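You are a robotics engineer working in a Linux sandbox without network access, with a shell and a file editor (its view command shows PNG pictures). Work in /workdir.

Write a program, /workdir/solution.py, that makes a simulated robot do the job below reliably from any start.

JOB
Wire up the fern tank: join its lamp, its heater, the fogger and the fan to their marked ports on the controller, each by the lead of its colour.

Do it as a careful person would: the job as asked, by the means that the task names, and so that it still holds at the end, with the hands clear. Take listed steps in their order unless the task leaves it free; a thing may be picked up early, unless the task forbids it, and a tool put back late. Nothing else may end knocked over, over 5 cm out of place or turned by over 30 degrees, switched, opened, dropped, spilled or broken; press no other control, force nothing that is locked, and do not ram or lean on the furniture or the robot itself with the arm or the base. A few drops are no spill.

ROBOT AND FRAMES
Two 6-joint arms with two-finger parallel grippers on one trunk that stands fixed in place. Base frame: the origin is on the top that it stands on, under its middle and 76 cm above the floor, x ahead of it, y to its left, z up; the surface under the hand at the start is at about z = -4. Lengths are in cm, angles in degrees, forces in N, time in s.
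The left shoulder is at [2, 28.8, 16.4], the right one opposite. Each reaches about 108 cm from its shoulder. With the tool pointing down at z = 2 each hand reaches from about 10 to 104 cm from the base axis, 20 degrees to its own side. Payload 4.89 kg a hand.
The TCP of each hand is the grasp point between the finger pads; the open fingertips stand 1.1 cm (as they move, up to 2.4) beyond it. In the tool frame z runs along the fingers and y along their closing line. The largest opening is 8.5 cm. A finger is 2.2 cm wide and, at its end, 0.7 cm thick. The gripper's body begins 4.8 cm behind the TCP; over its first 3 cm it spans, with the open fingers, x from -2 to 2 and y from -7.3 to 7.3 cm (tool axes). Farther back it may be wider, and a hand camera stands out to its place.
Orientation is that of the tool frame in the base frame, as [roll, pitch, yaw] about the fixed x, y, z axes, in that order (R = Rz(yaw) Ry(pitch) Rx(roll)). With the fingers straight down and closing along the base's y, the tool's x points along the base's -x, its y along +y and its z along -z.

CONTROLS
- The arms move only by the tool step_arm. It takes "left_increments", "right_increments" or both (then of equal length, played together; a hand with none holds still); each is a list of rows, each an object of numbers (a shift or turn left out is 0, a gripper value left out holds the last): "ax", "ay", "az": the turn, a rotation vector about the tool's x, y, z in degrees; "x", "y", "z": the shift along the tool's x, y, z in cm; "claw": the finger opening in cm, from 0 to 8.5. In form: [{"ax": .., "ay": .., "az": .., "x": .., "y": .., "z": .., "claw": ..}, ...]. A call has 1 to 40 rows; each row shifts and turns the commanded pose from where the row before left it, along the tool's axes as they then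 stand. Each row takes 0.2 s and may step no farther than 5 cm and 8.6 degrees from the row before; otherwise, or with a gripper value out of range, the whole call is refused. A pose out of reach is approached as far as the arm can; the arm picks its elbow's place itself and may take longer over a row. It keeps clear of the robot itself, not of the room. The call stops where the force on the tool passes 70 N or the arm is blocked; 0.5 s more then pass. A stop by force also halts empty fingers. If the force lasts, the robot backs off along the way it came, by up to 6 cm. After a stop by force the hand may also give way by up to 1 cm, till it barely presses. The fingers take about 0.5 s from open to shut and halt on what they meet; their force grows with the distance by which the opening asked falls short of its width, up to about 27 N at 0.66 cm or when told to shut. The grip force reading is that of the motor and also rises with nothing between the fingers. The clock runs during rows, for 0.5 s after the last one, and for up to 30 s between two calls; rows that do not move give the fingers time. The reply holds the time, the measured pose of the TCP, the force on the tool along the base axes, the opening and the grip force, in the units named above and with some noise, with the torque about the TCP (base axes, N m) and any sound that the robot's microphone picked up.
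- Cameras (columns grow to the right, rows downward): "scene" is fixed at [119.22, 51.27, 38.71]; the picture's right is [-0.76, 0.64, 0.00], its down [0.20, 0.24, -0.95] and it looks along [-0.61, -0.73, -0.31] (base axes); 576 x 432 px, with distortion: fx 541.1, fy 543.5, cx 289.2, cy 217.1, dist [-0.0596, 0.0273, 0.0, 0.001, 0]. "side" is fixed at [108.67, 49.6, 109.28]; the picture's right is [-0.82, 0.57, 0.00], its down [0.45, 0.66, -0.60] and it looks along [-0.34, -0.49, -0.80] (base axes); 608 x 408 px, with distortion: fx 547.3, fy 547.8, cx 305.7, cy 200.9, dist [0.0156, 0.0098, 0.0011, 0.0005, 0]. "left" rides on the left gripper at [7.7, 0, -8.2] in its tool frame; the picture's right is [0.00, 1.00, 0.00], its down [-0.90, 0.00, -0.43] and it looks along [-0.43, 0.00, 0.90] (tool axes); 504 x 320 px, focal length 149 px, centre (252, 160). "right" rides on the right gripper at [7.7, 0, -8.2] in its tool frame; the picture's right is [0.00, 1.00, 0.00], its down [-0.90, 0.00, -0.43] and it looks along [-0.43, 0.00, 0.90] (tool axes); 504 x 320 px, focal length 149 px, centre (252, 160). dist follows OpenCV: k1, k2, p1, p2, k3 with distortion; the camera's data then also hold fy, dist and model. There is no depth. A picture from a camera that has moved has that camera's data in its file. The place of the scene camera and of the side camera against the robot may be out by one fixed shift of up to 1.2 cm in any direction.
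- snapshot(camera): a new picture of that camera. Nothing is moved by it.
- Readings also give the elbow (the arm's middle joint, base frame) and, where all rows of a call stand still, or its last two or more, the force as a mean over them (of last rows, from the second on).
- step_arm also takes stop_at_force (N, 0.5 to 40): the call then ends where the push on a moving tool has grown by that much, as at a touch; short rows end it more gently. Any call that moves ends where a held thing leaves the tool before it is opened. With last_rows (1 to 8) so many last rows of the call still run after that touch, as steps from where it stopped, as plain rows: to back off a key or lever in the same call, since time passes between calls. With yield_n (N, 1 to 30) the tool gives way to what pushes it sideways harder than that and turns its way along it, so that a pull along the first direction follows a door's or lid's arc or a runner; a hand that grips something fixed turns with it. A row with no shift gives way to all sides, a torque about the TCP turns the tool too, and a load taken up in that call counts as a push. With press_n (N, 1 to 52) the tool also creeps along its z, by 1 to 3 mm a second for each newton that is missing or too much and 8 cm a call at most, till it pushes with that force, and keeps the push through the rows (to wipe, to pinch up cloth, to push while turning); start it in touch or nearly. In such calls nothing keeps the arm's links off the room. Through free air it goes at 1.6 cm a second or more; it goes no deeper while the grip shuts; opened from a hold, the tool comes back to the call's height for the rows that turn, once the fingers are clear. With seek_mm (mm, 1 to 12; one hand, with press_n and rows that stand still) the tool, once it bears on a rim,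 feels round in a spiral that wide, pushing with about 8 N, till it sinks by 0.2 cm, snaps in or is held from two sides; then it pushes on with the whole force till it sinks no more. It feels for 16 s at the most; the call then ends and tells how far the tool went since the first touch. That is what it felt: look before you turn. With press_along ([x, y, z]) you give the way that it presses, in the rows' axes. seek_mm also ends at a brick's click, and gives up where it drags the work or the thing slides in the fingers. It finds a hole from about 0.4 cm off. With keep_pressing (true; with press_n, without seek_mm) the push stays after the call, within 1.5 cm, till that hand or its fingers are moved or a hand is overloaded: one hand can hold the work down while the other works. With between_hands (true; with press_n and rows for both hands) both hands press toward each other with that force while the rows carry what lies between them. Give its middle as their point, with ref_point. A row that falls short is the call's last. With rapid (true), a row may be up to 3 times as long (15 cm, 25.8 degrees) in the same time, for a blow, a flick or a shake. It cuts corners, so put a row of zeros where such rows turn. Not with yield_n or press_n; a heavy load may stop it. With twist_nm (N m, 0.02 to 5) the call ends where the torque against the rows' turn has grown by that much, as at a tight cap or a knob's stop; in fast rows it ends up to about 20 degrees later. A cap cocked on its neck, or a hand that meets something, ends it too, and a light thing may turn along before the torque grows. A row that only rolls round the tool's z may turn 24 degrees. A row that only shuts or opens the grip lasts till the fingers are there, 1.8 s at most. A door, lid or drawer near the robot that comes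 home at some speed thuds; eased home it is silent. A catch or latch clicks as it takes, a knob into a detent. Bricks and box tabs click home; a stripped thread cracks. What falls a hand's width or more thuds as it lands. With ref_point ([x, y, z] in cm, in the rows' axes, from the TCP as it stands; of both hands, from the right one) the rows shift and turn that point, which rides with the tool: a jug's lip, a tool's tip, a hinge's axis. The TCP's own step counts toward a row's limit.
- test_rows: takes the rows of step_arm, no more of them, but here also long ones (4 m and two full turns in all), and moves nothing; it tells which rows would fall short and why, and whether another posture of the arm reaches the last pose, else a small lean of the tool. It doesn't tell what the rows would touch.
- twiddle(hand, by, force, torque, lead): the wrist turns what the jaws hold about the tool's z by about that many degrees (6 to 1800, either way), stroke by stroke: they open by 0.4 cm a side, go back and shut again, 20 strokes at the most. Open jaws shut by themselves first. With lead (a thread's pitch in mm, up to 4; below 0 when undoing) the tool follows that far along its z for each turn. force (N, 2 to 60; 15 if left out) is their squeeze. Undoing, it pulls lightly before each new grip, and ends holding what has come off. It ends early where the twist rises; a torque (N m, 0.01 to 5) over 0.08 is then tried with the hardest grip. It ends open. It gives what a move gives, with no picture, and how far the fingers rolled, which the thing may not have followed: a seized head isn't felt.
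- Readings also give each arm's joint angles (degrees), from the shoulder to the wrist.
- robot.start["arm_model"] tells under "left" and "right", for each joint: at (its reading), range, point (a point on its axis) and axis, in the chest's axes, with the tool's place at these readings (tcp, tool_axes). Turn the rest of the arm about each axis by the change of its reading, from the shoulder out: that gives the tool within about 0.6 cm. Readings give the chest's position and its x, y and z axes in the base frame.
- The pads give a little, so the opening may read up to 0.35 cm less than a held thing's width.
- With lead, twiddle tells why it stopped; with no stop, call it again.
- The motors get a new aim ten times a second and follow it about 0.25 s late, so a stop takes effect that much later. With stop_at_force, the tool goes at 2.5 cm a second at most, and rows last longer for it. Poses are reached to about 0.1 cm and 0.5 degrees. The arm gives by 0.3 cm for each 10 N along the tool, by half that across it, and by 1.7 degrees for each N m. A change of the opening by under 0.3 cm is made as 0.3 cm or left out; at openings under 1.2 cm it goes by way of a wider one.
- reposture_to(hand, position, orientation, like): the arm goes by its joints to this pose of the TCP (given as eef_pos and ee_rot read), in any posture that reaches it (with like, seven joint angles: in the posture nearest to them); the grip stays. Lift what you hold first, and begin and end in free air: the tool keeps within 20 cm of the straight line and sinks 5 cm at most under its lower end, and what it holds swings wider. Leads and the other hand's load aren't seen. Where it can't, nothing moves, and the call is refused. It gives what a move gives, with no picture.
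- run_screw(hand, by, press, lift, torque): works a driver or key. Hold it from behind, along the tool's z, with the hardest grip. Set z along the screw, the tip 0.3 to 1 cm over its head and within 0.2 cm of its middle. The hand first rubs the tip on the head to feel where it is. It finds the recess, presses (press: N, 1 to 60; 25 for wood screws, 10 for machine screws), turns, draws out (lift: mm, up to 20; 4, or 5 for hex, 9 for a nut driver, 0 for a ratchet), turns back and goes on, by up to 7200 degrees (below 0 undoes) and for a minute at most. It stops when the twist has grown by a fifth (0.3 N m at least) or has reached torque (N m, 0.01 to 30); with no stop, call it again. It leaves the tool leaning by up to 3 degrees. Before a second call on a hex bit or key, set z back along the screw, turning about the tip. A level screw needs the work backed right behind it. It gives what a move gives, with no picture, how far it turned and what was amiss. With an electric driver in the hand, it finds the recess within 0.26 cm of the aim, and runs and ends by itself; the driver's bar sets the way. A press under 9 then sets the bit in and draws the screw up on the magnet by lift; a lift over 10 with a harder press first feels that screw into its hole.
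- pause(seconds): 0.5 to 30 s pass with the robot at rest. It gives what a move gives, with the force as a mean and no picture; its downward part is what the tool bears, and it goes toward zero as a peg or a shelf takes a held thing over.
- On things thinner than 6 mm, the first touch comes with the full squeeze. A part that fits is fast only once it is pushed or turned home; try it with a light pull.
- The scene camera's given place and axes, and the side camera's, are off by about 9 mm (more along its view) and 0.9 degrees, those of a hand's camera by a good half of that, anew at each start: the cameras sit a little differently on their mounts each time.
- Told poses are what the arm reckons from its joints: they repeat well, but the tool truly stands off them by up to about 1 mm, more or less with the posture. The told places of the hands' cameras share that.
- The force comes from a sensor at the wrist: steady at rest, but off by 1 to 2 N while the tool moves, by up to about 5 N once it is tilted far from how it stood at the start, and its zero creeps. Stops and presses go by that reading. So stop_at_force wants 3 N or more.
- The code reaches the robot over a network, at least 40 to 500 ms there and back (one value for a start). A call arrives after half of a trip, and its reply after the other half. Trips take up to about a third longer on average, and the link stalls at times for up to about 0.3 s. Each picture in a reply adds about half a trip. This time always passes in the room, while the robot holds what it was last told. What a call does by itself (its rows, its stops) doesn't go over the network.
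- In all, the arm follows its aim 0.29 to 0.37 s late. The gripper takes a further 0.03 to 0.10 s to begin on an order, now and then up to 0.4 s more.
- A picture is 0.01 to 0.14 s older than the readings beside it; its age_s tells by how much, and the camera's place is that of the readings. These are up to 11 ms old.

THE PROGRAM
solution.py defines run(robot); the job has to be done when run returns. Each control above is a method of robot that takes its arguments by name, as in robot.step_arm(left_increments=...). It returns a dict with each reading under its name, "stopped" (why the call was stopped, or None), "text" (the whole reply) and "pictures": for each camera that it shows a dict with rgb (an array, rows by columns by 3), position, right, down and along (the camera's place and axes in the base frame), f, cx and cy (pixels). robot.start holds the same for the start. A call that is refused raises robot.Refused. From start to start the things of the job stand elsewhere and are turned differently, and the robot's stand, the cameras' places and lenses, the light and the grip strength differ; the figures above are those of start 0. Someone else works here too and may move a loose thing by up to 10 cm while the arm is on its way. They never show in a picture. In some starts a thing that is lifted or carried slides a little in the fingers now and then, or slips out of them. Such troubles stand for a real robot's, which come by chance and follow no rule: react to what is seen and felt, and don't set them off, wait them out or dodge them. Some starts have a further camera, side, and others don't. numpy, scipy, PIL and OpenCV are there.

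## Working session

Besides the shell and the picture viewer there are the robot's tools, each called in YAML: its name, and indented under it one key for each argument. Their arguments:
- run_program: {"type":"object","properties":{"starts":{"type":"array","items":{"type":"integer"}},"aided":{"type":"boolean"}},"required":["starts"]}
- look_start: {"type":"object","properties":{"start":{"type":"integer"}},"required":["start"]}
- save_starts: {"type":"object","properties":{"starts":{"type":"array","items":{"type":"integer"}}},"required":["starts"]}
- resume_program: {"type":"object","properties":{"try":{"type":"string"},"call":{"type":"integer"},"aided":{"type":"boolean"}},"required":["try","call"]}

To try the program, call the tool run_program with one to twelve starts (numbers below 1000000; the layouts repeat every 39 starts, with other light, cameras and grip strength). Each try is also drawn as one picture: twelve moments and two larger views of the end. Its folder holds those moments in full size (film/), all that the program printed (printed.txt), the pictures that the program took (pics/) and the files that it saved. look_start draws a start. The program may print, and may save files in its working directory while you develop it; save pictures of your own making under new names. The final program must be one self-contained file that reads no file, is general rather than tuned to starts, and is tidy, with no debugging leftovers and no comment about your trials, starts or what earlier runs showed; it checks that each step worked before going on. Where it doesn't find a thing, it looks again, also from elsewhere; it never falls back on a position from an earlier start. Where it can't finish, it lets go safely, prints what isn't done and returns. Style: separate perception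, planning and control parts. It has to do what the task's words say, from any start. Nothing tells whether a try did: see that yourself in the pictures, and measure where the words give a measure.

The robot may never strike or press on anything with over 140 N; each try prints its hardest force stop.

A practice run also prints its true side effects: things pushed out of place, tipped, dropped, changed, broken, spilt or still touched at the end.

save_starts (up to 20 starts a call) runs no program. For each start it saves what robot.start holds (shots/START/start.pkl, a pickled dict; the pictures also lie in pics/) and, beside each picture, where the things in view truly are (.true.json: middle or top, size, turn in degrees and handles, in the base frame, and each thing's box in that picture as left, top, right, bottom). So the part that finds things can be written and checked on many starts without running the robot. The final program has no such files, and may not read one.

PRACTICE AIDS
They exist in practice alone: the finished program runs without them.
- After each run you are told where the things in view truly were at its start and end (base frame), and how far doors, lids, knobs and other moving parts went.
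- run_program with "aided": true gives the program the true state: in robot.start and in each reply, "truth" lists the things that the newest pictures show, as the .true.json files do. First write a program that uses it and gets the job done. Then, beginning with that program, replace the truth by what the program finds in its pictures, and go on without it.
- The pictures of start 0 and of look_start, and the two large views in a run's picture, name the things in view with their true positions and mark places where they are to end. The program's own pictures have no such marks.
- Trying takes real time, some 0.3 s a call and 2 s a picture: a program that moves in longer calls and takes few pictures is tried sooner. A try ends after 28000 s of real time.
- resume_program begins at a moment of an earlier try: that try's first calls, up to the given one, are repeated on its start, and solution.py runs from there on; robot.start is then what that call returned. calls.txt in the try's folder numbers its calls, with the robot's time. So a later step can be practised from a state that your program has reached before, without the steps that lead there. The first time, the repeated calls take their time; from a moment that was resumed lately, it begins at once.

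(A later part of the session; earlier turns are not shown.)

View /workdir/dev/z2.png

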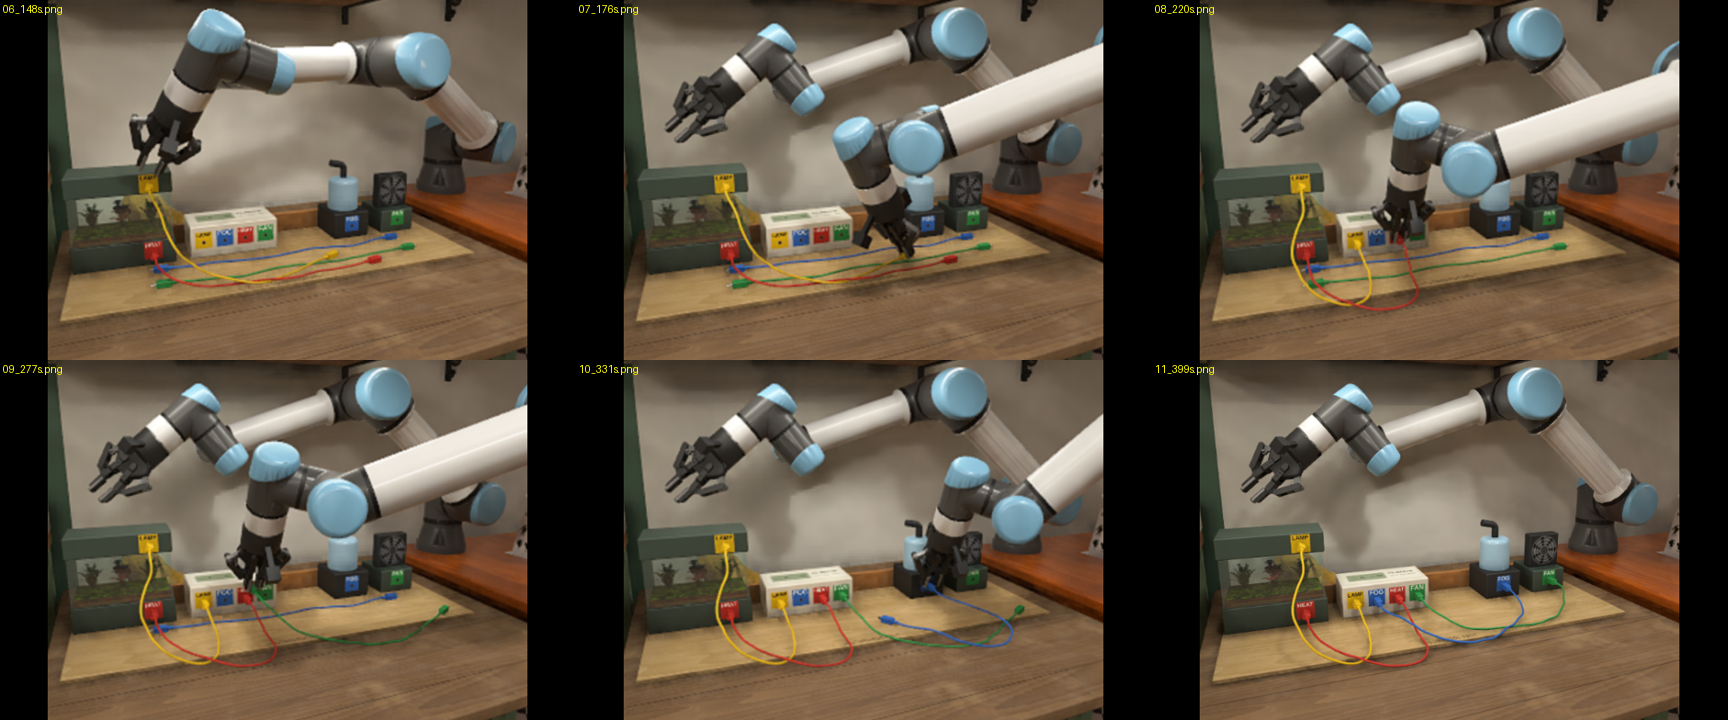

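View /workdir/dev/z.png

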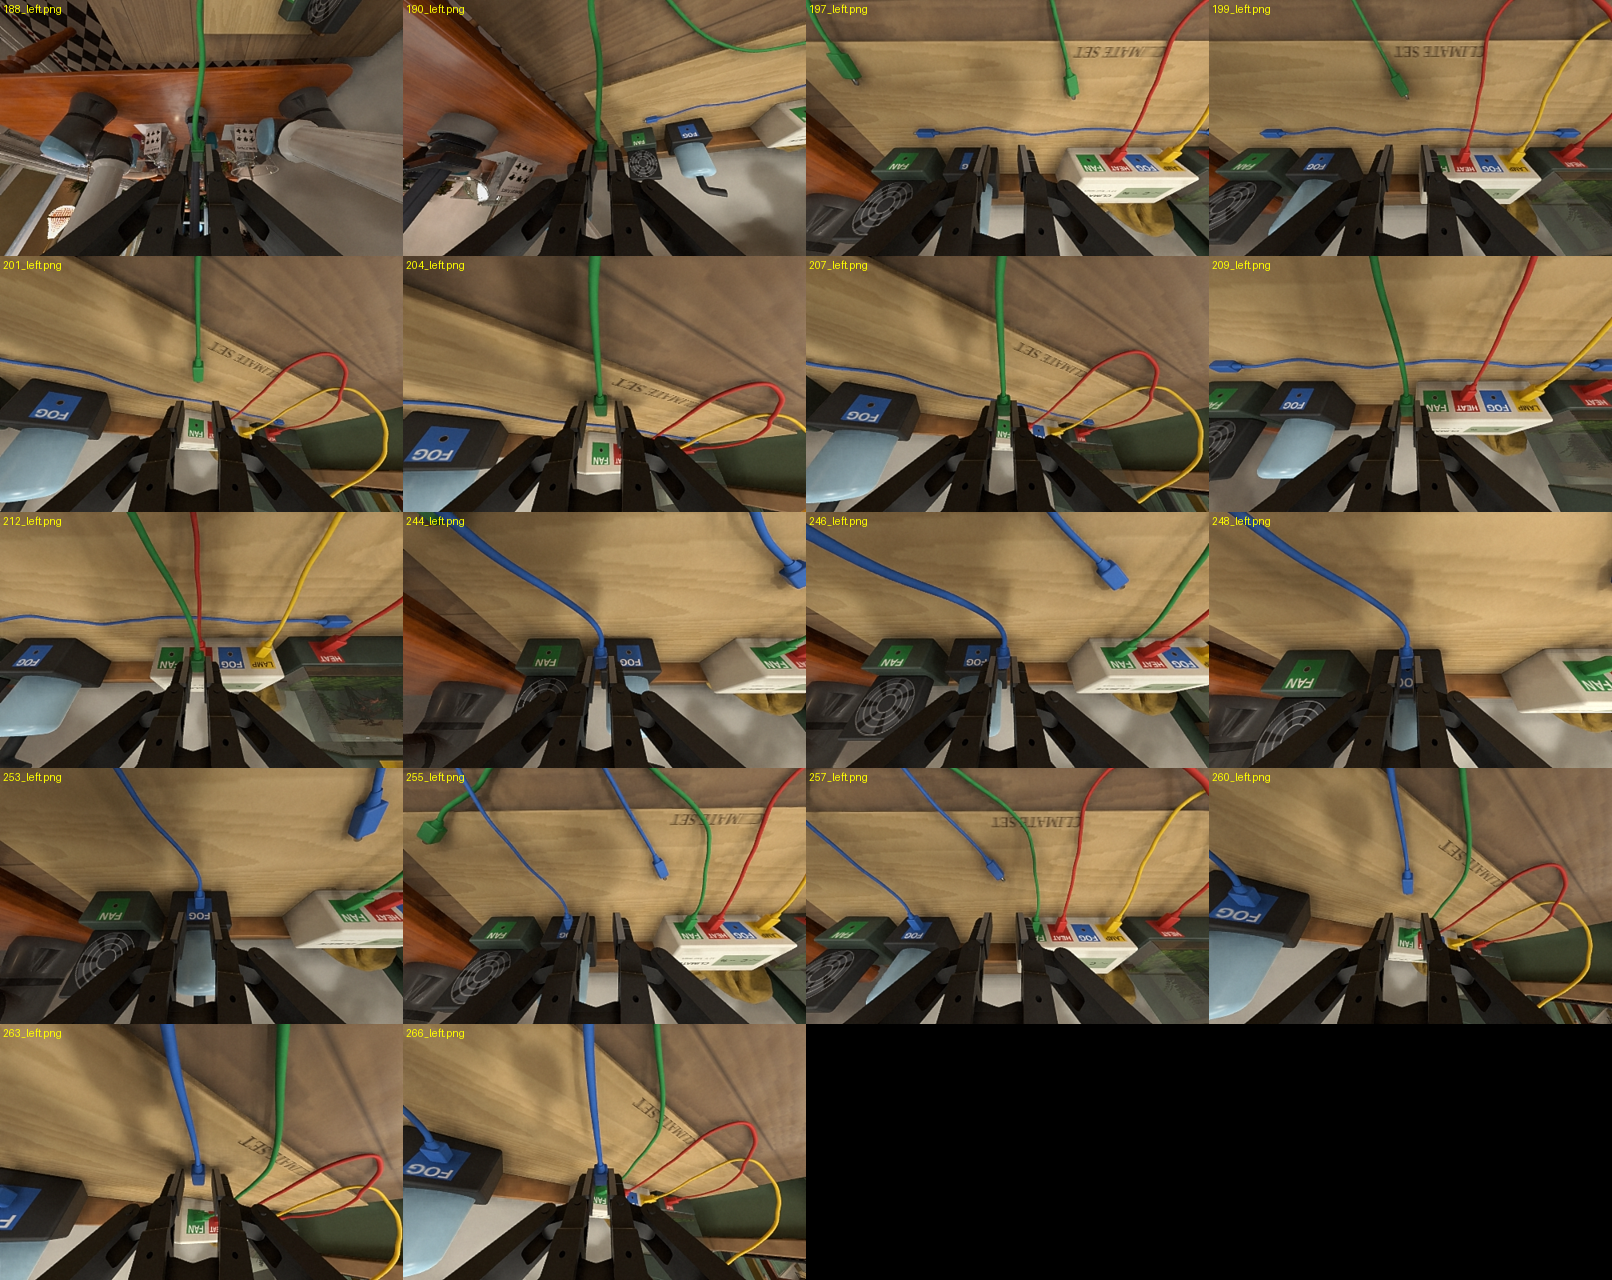

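```bash
cd /workdir; ls; wc -l src/*.py dev/*.py; cat src/a_base.py
```

```text
dev
pics
runs
shots
solution.py
src
start0
  108 src/a_base.py
  362 src/b_perc.py
  170 src/c_plan.py
   84 src/d_ctrl.py
  163 src/e_job.py
   23 dev/ba.py
   12 dev/chk.py
   36 dev/clear.py
   32 dev/collect.py
   24 dev/cols.py
   55 dev/exp1.py
   15 dev/fitb.py
  104 dev/head.py
   50 dev/kin.py
   13 dev/lg.py
   34 dev/lib.py
   49 dev/lib2.py
   59 dev/model.py
   15 dev/mont.py
   39 dev/optroute.py
   23 dev/ortho.py
    2 dev/poses.py
    1 dev/probe_def.py
   16 dev/reach.py
    9 dev/route_def.py
    8 dev/rt.py
   54 dev/spy.py
   14 dev/summ.py
    7 dev/t.py
   16 dev/t1.py
    8 dev/t2.py
   17 dev/t3.py
   24 dev/t4.py
   10 dev/t5.py
   21 dev/tri.py
   15 dev/tri2.py
   16 dev/v.py
   21 dev/zoom.py
 1729 total
"""Wire up the fern tank: plug each coloured lead into its device and its controller port.

Units are cm, degrees and N. Positions are in the base frame unless a name says otherwise.
"""
import itertools
from dataclasses import dataclass

import cv2
import numpy as np
from scipy import ndimage
from scipy.optimize import least_squares, minimize
from scipy.spatial.transform import Rotation

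# ---------------------------------------------------------------------------
# Geometry of the kit and the hand
# ---------------------------------------------------------------------------

DEVICES = {"yellow": "lamp", "red": "heater", "blue": "fogger", "green": "fan"}

UP = np.array([0.0, 0.0, 1.0])
TABLE_Z = -4.0
BOARD_Z = -3.0
PLUG_WIDTH = 1.3
PLUG_LENGTH = 2.7
BARREL_LENGTH = 0.9
LABEL_HALF_WIDTH = 1.8
LABEL_BELOW = 1.3
LABEL_ABOVE = 2.3
BOARD_OUTLINE = np.array([[-49.0, -11.5], [33.0, 17.5]])
HOUSINGS = {
    "port": np.array([[0.0, -3.0, -4.0], [10.0, 3.0, 3.9]]),
    "heater": np.array([[0.0, -4.6, -4.0], [10.0, 15.6, 16.7]]),
    "lamp": np.array([[0.0, -4.6, -16.0], [10.0, 15.6, 3.4]]),
    "fogger": np.array([[0.0, -4.6, -4.0], [10.0, 4.6, 15.3]]),
    "fan": np.array([[0.0, -4.6, -4.0], [10.0, 4.6, 11.1]]),
}
PAD_HALF_WIDTH = 1.1
PAD_THICKNESS = 0.65
PAD_BEVEL = 0.18
CAMERA_PLACE = np.array([7.7, 0.0, -8.2])
CAMERA_AXES = Rotation.from_euler("zy", [90.0, -25.5], degrees=True).as_matrix()


def turn(rotation_vector):
    return Rotation.from_rotvec(rotation_vector, degrees=True).as_matrix()


def turn_between(first, second):
    """Rotation vector, in the axes of `first`, that takes it to `second`."""
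    return Rotation.from_matrix(first.T @ second).as_rotvec(degrees=True)


def level(heading):
    """Axes of an upright thing whose x points along the heading."""
    return turn([0.0, 0.0, heading])


def wrap(angle):
    return (angle + 180.0) % 360.0 - 180.0


def box_corners(low, high):
    return np.array(list(itertools.product(*zip(low, high))), float)


@dataclass
class Pose:
    position: np.ndarray
    axes: np.ndarray

    def shifted(self, shift):
        return Pose(self.position + shift, self.axes)

    def points(self, local):
        return self.position + np.asarray(local) @ self.axes.T

    def carrying(self, local):
        """The pose of a thing that is fixed to this frame."""
        return Pose(self.points(local.position), self.axes @ local.axes)

    def toward(self, other, share):
        return Pose(self.position + share * (other.position - self.position),
                    self.axes @ turn(share * turn_between(self.axes, other.axes)))

    def steps_to(self, other, shift, angle):
        return max(np.linalg.norm(other.position - self.position) / shift,
                   np.linalg.norm(turn_between(self.axes, other.axes)) / angle)


def fingertip_reach(opening):
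    """How far the fingertips stand beyond the TCP; the fingers swing on parallel links."""
    return np.sqrt(5.75 ** 2 - (opening / 2 - 0.57) ** 2) - 3.3


def finger_parts(opening):
    """Corners of the convex parts of both fingers and the palm, in tool axes."""
    inner, tip = opening / 2, fingertip_reach(opening)
    swing = np.arcsin(3.7 / 5.75) - np.arcsin((inner - 0.57) / 5.75)
    knuckle_y, knuckle_z = 3.75 + 3.15 * np.cos(swing), -8.6 + 3.15 * np.sin(swing)
    profiles = [
        (PAD_HALF_WIDTH, [(inner, tip), (inner + PAD_THICKNESS, tip), (inner, tip - 3.8), (inner + 0.8, tip - 3.8)]),
        (0.8, [(inner + 0.7, tip - 1.0), (inner + 1.3, tip - 1.4), (inner + 3.1, tip - 4.8), (inner + 0.5, tip - 5.0)]),
        (1.2, [(inner + 3.1, tip - 4.8), (knuckle_y, knuckle_z), (3.0, -9.0), (inner + 1.5, tip - 5.0)]),
        (1.9, [(inner + 0.1, tip - 4.2), (inner + 1.3, tip - 4.2), (2.0, -7.0), (0.7, -7.0)]),
    ]
    return [np.array([[x, side * y, z] for x in (-half, half) for y, z in profile])
            for half, profile in profiles for side in (-1, 1)] + [box_corners([-2.5, -3, -8], [2.5, 3, -4.8])]
```

```bash
cd /workdir; cat src/b_perc.py
```

```text
# ---------------------------------------------------------------------------
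# Perception
# ---------------------------------------------------------------------------

@dataclass
class Plug:
    colour: str
    middle: np.ndarray
    heading: float
    score: float


@dataclass(eq=False)
class Socket:
    """A marked socket; the heading is the way in, the housing a box in its axes from the hole."""
    colour: str
    hole: np.ndarray
    heading: float
    name: str = ""
    housing: tuple = ()
    filled: bool = False


class Bench:
    """The board with its sockets, and the housings that the hands must keep clear of."""

    def __init__(self, labels):
        """`labels` holds the two sockets of each colour; the four closest together are the controller's."""
        def spread(choice):
            return np.ptp([socket.hole for socket in choice], axis=0).sum()

        ports = min(itertools.product(*labels.values()), key=spread)
        self.ports = {socket.colour: socket for socket in ports}
        self.inlets = {socket.colour: socket for pair in labels.values() for socket in pair if socket not in ports}
        self.sockets = [*self.ports.values(), *self.inlets.values()]
        for colour, device in DEVICES.items():
            self.ports[colour].name, self.ports[colour].housing = f"controller's {device} port", HOUSINGS["port"]
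            self.inlets[colour].name, self.inlets[colour].housing = device, HOUSINGS[device]
        holes = np.array([socket.hole for socket in self.sockets])
        self.heading = np.degrees(np.arctan(np.polyfit(holes[:, 0], holes[:, 1], 1)[0]))
        self.origin = np.mean([socket.hole for socket in ports], 0) * [1, 1, 0]
        for socket in self.sockets:
            socket.heading = self.heading - 90

    def local(self, points):
        """Along the row of devices, out from their fronts and up, from the controller's middle."""
        return (points - self.origin) @ level(self.heading)

    def place(self, along, out, height):
        return self.origin + level(self.heading) @ [along, out, height]

    def floor(self, points):
        flat = self.local(points)[..., :2]
        return np.where(((flat > BOARD_OUTLINE[0]) & (flat < BOARD_OUTLINE[1])).all(-1), BOARD_Z, TABLE_Z)

    def distance(self, points):
        """From each point to the nearest housing."""
        distances = []
        for socket in self.sockets:
            local = (points - socket.hole) @ level(socket.heading)
            beyond = np.maximum(socket.housing[0] - local, local - socket.housing[1])
            distances.append(np.linalg.norm(np.maximum(beyond, 0), axis=-1) + np.minimum(beyond.max(-1), 0))
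        return np.min(distances, 0)


class View:
    """One picture of a hand camera, with the camera's corrected place."""

    def __init__(self, picture, tool, mount, opening):
        self.rgb = np.asarray(picture["rgb"], np.float32)[..., :3]
        self.focal = np.array([picture["f"], picture.get("fy", picture["f"])])
        self.centre = np.array([picture["cx"], picture["cy"]])
        self.tool, self.opening = tool, opening
        self.remount(mount)
        self.covered = np.zeros(self.rgb.shape[:2], np.float32)
        self.cover([tool.points(corners) for corners in finger_parts(opening)])
        self.indices = {}

    def remount(self, mount):
        camera = self.tool.carrying(mount)
        self.position, self.axes = camera.position, camera.axes

    def project(self, points):
        local = (np.asarray(points) - self.position) @ self.axes
        return local[..., :2] / np.maximum(local[..., 2:], 0.1) * self.focal + self.centre

    def shows(self, points):
        """Whether the points lie in the picture and clear of the fingers."""
        u, v = np.moveaxis(self.project(points), -1, 0)
        height, width = self.rgb.shape[:2]
        inside = (u > 8) & (u < width - 8) & (v > 8) & (v < height - 8)
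        return inside & (sample(self.covered, np.stack([u, v], -1)) < 0.5)

    def cover(self, parts):
        """Mark what the hand's own parts, each given by its corners, hide."""
        for corners in parts:
            hull = cv2.convexHull(np.round(self.project(corners)).astype(np.int32))
            cv2.fillConvexPoly(self.covered, hull, 1.0)
        self.covered = cv2.dilate(self.covered, np.ones((7, 7), np.uint8))

    def ray(self, pixel):
        direction = self.axes @ np.append((np.asarray(pixel) - self.centre) / self.focal, 1.0)
        return direction / np.linalg.norm(direction)

    def index(self, colour):
        """How strongly each pixel shows the colour; independent of the light's strength."""
        if colour not in self.indices:
            r, g, b = cv2.split(cv2.GaussianBlur(self.rgb, (0, 0), 0.6))
            value = np.maximum(np.maximum(r, g), b) + 8
            if colour == "dark":
                self.indices[colour] = -value / np.median(value)
            else:
                self.indices[colour] = {
                    "yellow": 1.6 * (np.minimum(r, g) - b) - 0.22 * value,
                    "red": r - g - np.abs(g - b) + 0.08 * value,
                    "green": 1.5 * (g - np.maximum(r, b)) + 0.05 * value,
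                    "blue": 1.3 * (b - (r + g) / 2) + 0.1 * value,
                }[colour] / value
        return self.indices[colour]


def sample(image, pixels):
    pixels = np.asarray(pixels)
    values = ndimage.map_coordinates(image, pixels.reshape(-1, 2).T[::-1], order=1, mode="nearest")
    return values.reshape(pixels.shape[:-1])


def climb(score, start, steps):
    """The parameters near `start` with the highest score."""
    start, steps = np.asarray(start, float), np.asarray(steps, float)
    simplex = np.vstack([np.zeros(len(start)), np.eye(len(start))])
    found = minimize(lambda k: -score(start + k * steps), simplex[0], method="Nelder-Mead",
                     options={"initial_simplex": simplex, "xatol": 0.02, "fatol": 1e-4})
    return start + found.x * steps


def pad_edges(opening):
    """Points on the free edges of both finger pads: pairs along each edge, and a point inside."""
    tip, half = fingertip_reach(opening) - PAD_BEVEL, PAD_HALF_WIDTH
    first, second, inside = [], [], []
    for side in (-1, 1):
        inner, outer = side * opening / 2, side * (opening / 2 + PAD_THICKNESS)
        for a, b, count in (([half, inner, tip], [half, outer, tip], 8),
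                            ([half, inner, tip], [-half, inner, tip], 8),
                            ([-half, inner, tip], [-half, inner, tip - 3.0], 8),
                            ([half, outer, tip], [half, outer, tip - 1.0], 4)):
            points = np.linspace(a, b, count + 4)
            first.append(points[2:-2])
            second.append(points[3:-1])
            inside.append(np.tile([0.3, (inner + outer) / 2, tip - 1.0], (count, 1)))
    return np.array([np.vstack(part) for part in (first, second, inside)])


def calibrate_mount(views):
    """The camera's true pose on the hand, from the outline of the fingers, and how well that fits."""
    edges = [view.tool.points(pad_edges(view.opening)) for view in views]

    def mount(change):
        return Pose(CAMERA_PLACE + CAMERA_AXES @ change[:3], CAMERA_AXES @ turn([0.0, 0.0, change[3]]))

    def contrast(change, gap):
        scores = []
        for view, points in zip(views, edges):
            view.remount(mount(change))
            first, second, inside = view.project(points)
            normals = (second - first)[:, ::-1] * [1, -1]
            normals *= (np.sign(np.sum(normals * (first - inside), 1)) / np.linalg.norm(normals, axis=1))[:, None]
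            inner, outer = sample(view.index("dark"), [first - gap * normals, first + gap * normals])
            scores.append(np.tanh(1.5 * (inner - outer)).mean())
        return np.mean(scores)

    across = np.arange(-1.6, 1.61, 0.2)
    grid = itertools.product(across, across, np.arange(-2.4, 2.41, 0.3), [0.0])
    change = np.array(max(grid, key=lambda c: contrast(np.array(c), 2.5)))
    for gap in (2.0, 1.0):
        change = climb(lambda c: contrast(c, gap), change, [0.05 * gap] * 3 + [0.3 * gap])
    return mount(change), contrast(change, 2.0)


def label_points(margin):
    """Points just inside and just outside a label's edge, from its hole; x points into the hole."""
    inside, outside = [], []
    for points, m in ((inside, -margin), (outside, margin)):
        for height in (-0.8, -0.3, 0.2, 0.7):
            points += [[0, side * (LABEL_HALF_WIDTH + m), height] for side in (-1, 1)]
        for across in (-1.1, -0.4, 0.4, 1.1):
            points += [[0, across, -LABEL_BELOW - m]]
    inside += [[0, across, 0.7] for across in (-0.6, 0.6)]
    outside += [[0, across, LABEL_ABOVE + margin] for across in (-0.9, 0.9)]
    return np.array(inside), np.array(outside)


def label_score(views, colour, holes, heading, margin):
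    """How well a label with its hole at each of `holes` fits the pictures that show that place."""
    inside, outside = (holes[..., None, :] + points @ level(heading).T for points in label_points(margin))
    total, count = 0.0, 0.0
    for view in views:
        image = np.clip(view.index(colour), 0.25, 0.75)
        seen = view.shows(holes)
        step = sample(image, view.project(inside)) - sample(image, view.project(outside))
        total, count = total + seen * 2 * step.mean(-1), count + seen
    return total / np.maximum(count, min(len(views), 2))


def find_labels(views, colour, low, high, headings, most):
    """The best labels of a colour within a box, as (hole, heading)."""
    grid = np.stack(np.meshgrid(*(np.arange(a, b + 0.1, 0.9) for a, b in zip(low, high))), -1).reshape(-1, 3)
    coloured = sum(view.shows(grid) * (sample(view.index(colour), view.project(grid - 0.8 * UP)) > 0.4)
                   for view in views)
    grid = grid[coloured >= min(len(views), 2)]
    scores = np.array([label_score(views, colour, grid, heading, 0.6) for heading in headings])
    found = []
    while len(found) < most and scores.size and scores.max() > 0.4:
        k, i = np.unravel_index(scores.argmax(), scores.shape)
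        hole = climb(lambda p: label_score(views, colour, p, headings[k], 0.4), grid[i], [0.4] * 3)
        if label_score(views, colour, hole, headings[k], 0.5) > 0.55:
            found.append((hole, headings[k]))
        scores[:, np.linalg.norm(grid - grid[i], axis=1) < 6] = 0
    return found


def find_hole(view, colour, guess, heading, reach):
    """The ray through the dark hole on a label, looked for within `reach` of the guess."""
    pitch = 0.04
    span = np.arange(-reach - 1.0, reach + 1.01, pitch)
    across, height = np.meshgrid(span, span)
    points = guess + np.dstack([0 * across, across, height]) @ level(heading).T
    chroma = np.clip(view.index(colour), 0, None) * view.rgb.max(2)
    pixels = view.project(points)
    patch = cv2.GaussianBlur(sample(chroma, pixels), (0, 0), 0.17 / pitch)
    tint = cv2.GaussianBlur(sample(view.index(colour), pixels), (0, 0), 0.1 / pitch)
    around = [np.round(0.72 / pitch * np.array([np.cos(a), np.sin(a)])).astype(int)
              for a in np.radians(np.arange(0, 360, 45))]
    ring = np.array([np.roll(patch, shift, (0, 1)) for shift in around])
    on_label = np.min([np.roll(tint, shift, (0, 1)) for shift in around], 0) > 0.38
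    depth = (1 - patch / (ring.mean(0) + 1)) * on_label * (np.hypot(across, height) < reach)
    depth *= ring.min(0) > 0.6 * ring.mean(0)
    best = np.unravel_index(depth.argmax(), depth.shape)
    if depth[best] < 0.25 or patch[best] > ndimage.minimum_filter(patch, 7)[best] + 0.03 * ring.mean(0)[best]:
        return None
    weight = np.clip(depth - 0.6 * depth[best], 0, None) * (np.linalg.norm(points - points[best], axis=2) < 0.5)
    return view.ray(view.project(np.tensordot(weight, points, 2) / weight.sum()))


def meet(rays, guess, doubt):
    """The point nearest to all rays (origin, direction); `doubt` is how far off the guess may be."""
    normal, target = np.eye(3) / doubt ** 2, guess / doubt ** 2
    for origin, direction in rays:
        across = (np.eye(3) - np.outer(direction, direction)) / (0.005 * np.linalg.norm(guess - origin)) ** 2
        normal, target = normal + across, target + across @ origin
    return np.linalg.solve(normal, target)


def outline(view, corners, count=36):
    """Evenly spread points on the outline of a convex body, and the outward normals there."""
    hull = cv2.convexHull(view.project(corners).astype(np.float32))[:, 0].astype(float)
    edges = np.roll(hull, -1, 0) - hull
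    lengths = np.linalg.norm(edges, axis=1) + 1e-6
    ends = np.cumsum(lengths)
    along = (np.arange(count) + 0.5) / count * ends[-1]
    k = np.searchsorted(ends, along)
    tangents = edges[k] / lengths[k, None]
    return hull[k] + tangents * (along - ends[k] + lengths[k])[:, None], tangents[:, ::-1] * [1, -1]


def plug_score(views, colour, middle, axes, margin):
    """How well a plug's body, x toward its tip, fits the pictures."""
    half = np.array([PLUG_LENGTH, PLUG_WIDTH - 0.1, PLUG_WIDTH - 0.1]) / 2
    corners = middle + box_corners(-half, half) @ axes.T
    scores = []
    for view in views:
        points, normals = outline(view, corners)
        gap = max(0.8, margin * view.focal[0] / np.linalg.norm(middle - view.position))
        inner, outer = sample(view.index(colour), [points - gap * normals, points + gap * normals])
        scores.append(np.mean(np.tanh(2 * (inner - outer)) * np.clip(inner / 0.4, 0, 1)))
    return np.mean(scores)


def cable_score(views, colour, middle, axes):
    """How surely a cable leaves the plug's rear end."""
    behind = np.arange(0.6, 4.0, 0.3)[:, None]
    aside = np.linspace(-1, 1, 15) * (0.1 + 0.35 * behind)
    points = middle + np.dstack([0 * aside - PLUG_LENGTH / 2 - behind, aside, 0 * aside - 0.1 * behind]) @ axes.T
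    return np.mean([np.clip(sample(view.index(colour), view.project(points)).max(1), 0.2, 0.6) for view in views])


def fit_plug(views, colour, guess):
    """Fit a plug that lies level at the height of the guess."""
    def pose(p):
        return np.append(p[:2], guess[2]), level(p[2])

    def score(p, margin):
        return plug_score(views, colour, *pose(p), margin)

    best = max((np.append(guess[:2] + shift * level(heading)[:2, 0], heading)
                for heading in range(0, 180, 15) for shift in (-0.6, 0.0, 0.6)), key=lambda p: score(p, 0.3))
    for margin in (0.3, 0.12):
        best = climb(lambda p: score(p, margin), best, [margin, margin, 20 * margin])
    best = max((best, best + [0, 0, 180]), key=lambda p: cable_score(views, colour, *pose(p)))
    return Plug(colour, pose(best)[0], wrap(best[2]), score(best, 0.25))


def find_plugs(views, colour, bench, centre, reach):
    """The loose plugs of a colour within `reach` of a place, best first."""
    pitch = 0.15
    x, y = np.meshgrid(*(np.arange(c - reach, c + reach, pitch) for c in centre[:2]))
    ground = np.dstack([x, y, 0 * x])
    ground[..., 2] = bench.floor(ground) + PLUG_WIDTH / 2
    seen = np.array([view.shows(ground) for view in views])
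    tint = np.array([sample(view.index(colour), view.project(ground)) > 0.4 for view in views])
    solid = (tint | ~seen).all(0) & seen.any(0) & (bench.distance(ground) > 0.2)
    thickness = ndimage.gaussian_filter(ndimage.distance_transform_edt(solid) * pitch, 2)
    peaks = (thickness > 0.34) & (thickness < 1.3) & (thickness == ndimage.maximum_filter(thickness, 21))
    fits = [fit_plug([view for view in views if view.shows(guess)], colour, guess) for guess in ground[peaks][:16]]
    found = []
    for plug in sorted(fits, key=lambda fit: -fit.score):
        if plug.score > 0.45 and all(np.linalg.norm(plug.middle - other.middle) > 2.5 for other in found):
            found.append(plug)
    return found


def sight_hole(view, socket, reach):
    """The ray through a socket's hole, if the picture shows it from near by and from the front."""
    sight = socket.hole - view.position
    distance = np.linalg.norm(sight)
    if view.shows(socket.hole) and distance < 32 and sight @ level(socket.heading)[:, 0] > 0.45 * distance:
        return find_hole(view, socket.colour, socket.hole, socket.heading, reach)
    return None


def measure_socket(views, socket, reach):
    """Update a socket from the pictures that show its hole; tell how many did."""
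    rays = [(view.position, sight_hole(view, socket, reach)) for view in views]
    rays = [ray for ray in rays if ray[1] is not None]
    if rays:
        socket.hole = meet(rays, socket.hole, 0.5 * reach)
    return len(rays)


def refine_mount(mount, views, sockets):
    """Adjust the camera's pose about the fingertips, and the holes, until the rays through each hole meet."""
    sights = [(view, k, sight_hole(view, socket, 1.5)) for view in views for k, socket in enumerate(sockets)]
    sights = [(view, k, view.project(view.position + ray)) for view, k, ray in sights if ray is not None]
    pivot = np.array([0.0, 0.0, fingertip_reach(PLUG_WIDTH)])
    holes = np.array([socket.hole for socket in sockets])
    doubts = np.array([0.1, 0.1, 0.15] + [0.8] * 3 + [1.0] * holes.size)

    def moved(change):
        swing = mount.axes @ turn(change[3:6]) @ mount.axes.T
        return Pose(pivot + swing @ (mount.position - pivot) + mount.axes @ change[:3], swing @ mount.axes)

    def errors(change):
        trial, places = moved(change), holes + change[6:].reshape(-1, 3)
        for view in views:
            view.remount(trial)
        return np.concatenate([*((view.project(places[k]) - pixel) / 0.3 for view, k, pixel in sights), change / doubts])

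    change = least_squares(errors, 0 * doubts, loss="soft_l1").x
    for socket, shift in zip(sockets, change[6:].reshape(-1, 3)):
        socket.hole = socket.hole + shift
    return moved(change)
```

```bash
cd /workdir; cat src/c_plan.py src/d_ctrl.py
```

```text
# ---------------------------------------------------------------------------
# Planning
# ---------------------------------------------------------------------------

GRASP_TILT = 30.0
GRASP_OPENING = 2.8
ELBOW_CEILING = 45.2


class Trouble(Exception):
    """A step did not work."""


def grip(heading, tilt, roll=0.0):
    """Tool axes facing along the heading, camera behind: leaning back by tilt and sideways by roll."""
    return level(heading) @ turn([roll, 0, 0]) @ np.diag([-1.0, 1.0, -1.0]) @ turn([0, -tilt, 0])


def posture(base, shoulder, elbow, pitch, side, spin):
    """Joint angles; pitch is how far the tool is raised from straight down."""
    return np.array([base, shoulder, 0.0, elbow, shoulder + elbow + pitch, side, spin])


class Kinematics:
    MOVING = [0, 1, 3, 4, 5, 6]

    def __init__(self, model, chest, elbow_ceiling):
        self.zero, self.range = np.array(model["at"]), np.array(model["range"])
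        self.pivots, self.axes = np.array(model["point"]) + chest, np.array(model["axis"])
        self.tool = Pose(np.array(model["tcp"]) + chest, np.array(model["tool_axes"]).T)
        self.elbow_ceiling = elbow_ceiling

    def forward(self, joints):
        """The tool's pose, and each moving joint's pivot and axis."""
        rotation, shift, pivots, axes = np.eye(3), np.zeros(3), [], []
        for k in self.MOVING:
            pivots.append(rotation @ self.pivots[k] + shift)
            axes.append(rotation @ self.axes[k] / np.linalg.norm(self.axes[k]))
            step = cv2.Rodrigues(axes[-1] * np.radians(joints[k] - self.zero[k]))[0]
            rotation, shift = step @ rotation, step @ (shift - pivots[-1]) + pivots[-1]
        return Pose(rotation @ self.tool.position + shift, rotation @ self.tool.axes), np.array(pivots), np.array(axes)

    def solve(self, pose, near):
        """Joint angles for a pose, not fully stretched and with the elbow low enough; else None."""
        joints = np.array(near, float)
        for _ in range(60):
            reached, pivots, axes = self.forward(joints)
            error = np.append(pose.position - reached.position, 30 * cv2.Rodrigues(pose.axes @ reached.axes.T)[0])
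            if np.linalg.norm(error) < 0.01:
                in_range = np.all((joints >= self.range[:, 0]) & (joints <= self.range[:, 1]))
                return joints if in_range and joints[3] > 24 and pivots[2, 2] < self.elbow_ceiling else None
            jacobian = np.vstack([np.cross(axes, reached.position - pivots).T, 30 * axes.T])
            change = np.degrees(jacobian.T @ np.linalg.solve(jacobian @ jacobian.T + np.eye(6), error))
            joints[self.MOVING] += change * min(1.0, 15 / np.abs(change).max())
            joints[3] = max(joints[3], 10.0)
        return None

    def sweep(self, first, last):
        """The tool's poses while all joints move evenly from one posture to another."""
        count = int(np.abs(last - first).max() / 2) + 2
        return [self.forward(joints)[0] for joints in np.linspace(first, last, count)[1:]]


def hand_points(opening):
    """Points over the surface of the hand and wrist, in tool axes."""
    parts = finger_parts(opening) + [box_corners([6.0, -2.0, -10.0], [9.4, 2.0, -7.0]),
                                     box_corners([-6.8, -2.0, -13.0], [-4.0, 2.0, -8.5])]
    points = [np.linspace(a, b, 4) for corners in parts for a, b in itertools.combinations(corners, 2)]
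    angles = np.radians(np.arange(0, 360, 30))
    points += [np.c_[4.4 * np.cos(angles), 4.4 * np.sin(angles), 0 * angles + z] for z in range(-9, -31, -2)]
    return np.unique(np.vstack(points).round(1), axis=0)


def route_under_shelf(joints):
    """Postures that bring the right arm from between the wall, a bracket and the shelf to under that shelf."""
    base, shoulder, _, elbow, _, _, spin = joints
    if shoulder < -5:
        fold = [posture(base, shoulder, elbow + 15, 45, 80, spin), posture(base, shoulder, 156, 70, 70, 0),
                posture(-36, shoulder, 156, 70, 62, 0), posture(-36, -9, 156.5, 75, 62, 0),
                posture(-22, 3, 156, 75, 62, 0), posture(0, 5, 148, 70, 62, 0)]
    else:
        fold = [posture(base, shoulder, elbow + 1, 25, 90, spin), posture(base, 4, 135, 65, 80, spin)]
    return fold + [posture(25, 6, 140, 65, 80, 10), posture(51, 8, 120, 20, 90, 30), posture(51, 30, 88, 0, 90, 40),
                   posture(51, 56, 48, 0, 90, 80), posture(24, 56, 48, 0, 90, 114)]


class Planner:
    """Finds poses and paths for one hand that are in reach and clear of the housings."""

    def __init__(self, kinematics, bench, seed):
        self.kinematics, self.bench, self.seed = kinematics, bench, seed

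    def reaches(self, *poses):
        return all(self.kinematics.solve(pose, self.seed) is not None for pose in poses)

    def clearance(self, poses, opening):
        points = hand_points(opening)
        return min(self.bench.distance(pose.points(points)).min() for pose in poses)

    def least_roll(self, poses_for):
        """The sideways lean nearest to none at which all of `poses_for(roll)` are in reach."""
        for roll in sorted(range(-45, 46, 5), key=abs):
            if self.reaches(*poses_for(roll)):
                return roll
        raise Trouble("a place is out of reach")

    def reachable(self, position, heading, tilt):
        roll = self.least_roll(lambda roll: [Pose(position, grip(heading, tilt, roll))])
        return Pose(position, grip(heading, tilt, roll))

    def grasp(self, plug):
        """A pose with the fingertips on either side of a plug, and one above it to come down from."""
        options = itertools.product((0, 8, -8, 16, -16, 24, -24), (0, 5, -5, 10, -10, 15, -15))
        for skew, roll in sorted(options, key=lambda option: abs(option[0]) + 2 * abs(option[1])):
            opening = GRASP_OPENING + abs(skew) / 60
            axes = grip(plug.heading + skew, GRASP_TILT, roll)
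            tips = np.vstack(finger_parts(opening - 0.6)[:2]) @ axes.T
            position = plug.middle + 0.1 * level(plug.heading)[:, 0] - axes @ [-0.1, 0, fingertip_reach(PLUG_WIDTH) - 0.5]
            position[2] = plug.middle[2] - PLUG_WIDTH / 2 + 0.1 - tips[:, 2].min()
            pose = Pose(position, axes)
            above = pose.shifted(4.5 * level(plug.heading + skew) @ turn([roll, 0, 0]) @ UP)
            if self.clearance([pose, pose.toward(above, 0.5), above], opening) > 0.6 and self.reaches(pose, above):
                return pose, above, opening
        raise Trouble(f"no way to grasp the {plug.colour} plug where it lies")

    def viewpoint(self, held, socket, side):
        """A pose with the held plug beside a socket, from which the camera sees the hole past the fingers."""
        def pose(roll):
            axes = level(socket.heading) @ turn([roll, 0, 0])
            height = max(3.5, (2.5 - 4.2 * side * axes[2, 1]) / axes[2, 2])
            return holding_pose(held, socket.hole + axes @ [-2.8, 4.2 * side, height], socket.heading, roll)

        return pose(self.least_roll(lambda roll: [pose(roll)]))

    def path(self, joints, goal, opening):
        """Poses from the present posture to the goal; by way of the free lane if a housing is in the way."""
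        start = self.kinematics.forward(joints)[0]
        needed = min(1.5, self.clearance([start, goal], opening) - 0.2)
        for out in (None, 9.0, 14.0):
            stops = [start, goal] if out is None else [start, self.in_lane(start, out), self.in_lane(goal, out), goal]
            vias = [a.toward(b, share) for a, b in zip(stops, stops[1:])
                    for share in np.linspace(0, 1, int(a.steps_to(b, 6, 25)) + 2)[1:]]
            poses, last = [], joints
            for via in vias:
                solved = self.kinematics.solve(via, last)
                if solved is not None:
                    poses += self.kinematics.sweep(last, solved)
                    last = solved
            if solved is not None and self.clearance(poses, opening) > needed:
                return poses
        raise Trouble("no clear path")

    def in_lane(self, pose, out):
        along, present, height = self.bench.local(pose.position)
        return Pose(self.bench.place(along, max(out, present), height), pose.axes)


def pinched(tool, plug):
    """Where a plug sits in the tool's axes once the pads have shut on its sides."""
    x, _, z = tool.axes.T @ level(plug.heading)[:, 0]
    position = tool.axes.T @ (plug.middle - tool.position) * [1, 0, 1]
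    return Pose(position, np.diag([-1.0, 1.0, -1.0]) @ turn([0, np.degrees(np.arctan2(z, -x)), 0]))


def holding_pose(held, tip, heading, roll):
    """The tool pose that puts the held plug's tip at a place, pointing level along the heading."""
    axes = level(heading) @ turn([roll, 0, 0]) @ held.axes.T
    return Pose(tip - axes @ held.points([PLUG_LENGTH / 2 + BARREL_LENGTH, 0, 0]), axes)


# ---------------------------------------------------------------------------
# Control
# ---------------------------------------------------------------------------

class Hand:
    """One arm with its gripper and camera."""

    def __init__(self, robot, side, elbow_ceiling):
        self.robot, self.side, self.reply = robot, side, robot.start
        self.kinematics = Kinematics(robot.start["arm_model"][side], np.array(robot.start["chest position"]),
                                     elbow_ceiling)
        self.mount = Pose(CAMERA_PLACE, CAMERA_AXES)
        self.planner = None

    def reading(self, name):
        return np.array(self.reply[f"{self.side}_{name}"], float)

    @property
    def pose(self):
        return Pose(self.reading("eef_pos"), Rotation.from_euler("xyz", self.reading("ee_rot"), degrees=True).as_matrix())

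    @property
    def joints(self):
        return self.reading("joint angles")

    @property
    def opening(self):
        return float(self.reading("width"))

    def step(self, rows, **options):
        self.reply = self.robot.step_arm(**{f"{self.side}_increments": rows}, **options)
        return self.reply["stopped"]

    def follow(self, poses, shift=3.0, angle=7.0, **options):
        """Go through the poses with a soft start and end, at most `shift` and `angle` a row."""
        poses = [self.pose, *poses]
        marks = np.cumsum([0.0] + [a.steps_to(b, shift, angle) + 1e-6 for a, b in zip(poses, poses[1:])])
        count = int(marks[-1]) + 3
        speeds = np.minimum(1.0, np.minimum(np.arange(count) + 0.5, count - 0.5 - np.arange(count)) / 2)
        rows, last = [], poses[0]
        for index in np.interp(np.cumsum(speeds) / speeds.sum() * marks[-1], marks, np.arange(len(poses))):
            k = min(int(index), len(poses) - 2)
            pose = poses[k].toward(poses[k + 1], index - k)
            values = [*(last.axes.T @ (pose.position - last.position)), *turn_between(last.axes, pose.axes)]
            rows.append(dict(zip(("x", "y", "z", "ax", "ay", "az"), map(float, values))))
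            last = pose
        for first in range(0, len(rows), 40):
            stopped = self.step(rows[first:first + 40], **options)
            if stopped and "stop_at_force" in options:
                return stopped
            if stopped or "leant on" in self.reply["text"]:
                raise Trouble(f"the {self.side} arm met something: {stopped}")
        if self.pose.steps_to(poses[-1], 1.5, 5.0) > 1:
            raise Trouble(f"the {self.side} arm fell short")
        return None

    def travel(self, goal, **options):
        self.follow(self.planner.path(self.joints, goal, self.opening), **options)

    def take_posture(self, joints, **options):
        self.follow(self.kinematics.sweep(self.joints, joints), **options)

    def set_opening(self, opening):
        self.step([{"claw": float(opening)}])

    def look(self):
        picture = self.robot.snapshot(camera=self.side)["pictures"][self.side]
        axes = np.array([picture["right"], picture["down"], picture["along"]]).T @ CAMERA_AXES.T
        return View(picture, Pose(np.array(picture["position"]) - axes @ CAMERA_PLACE, axes), self.mount, self.opening)

    def calibrate(self):
        views = []
        for opening in (8.5, 2.0):
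            self.set_opening(opening)
            views.append(self.look())
        self.mount, quality = calibrate_mount(views)
        return quality > 0.45

    def push(self, held, distance, **options):
        """Move along the held plug's axis in short rows."""
        count = int(np.ceil(abs(distance) / 0.2))
        return self.step([dict(zip("xyz", map(float, held.axes[:, 0] * distance / count)))] * count, **options)
```

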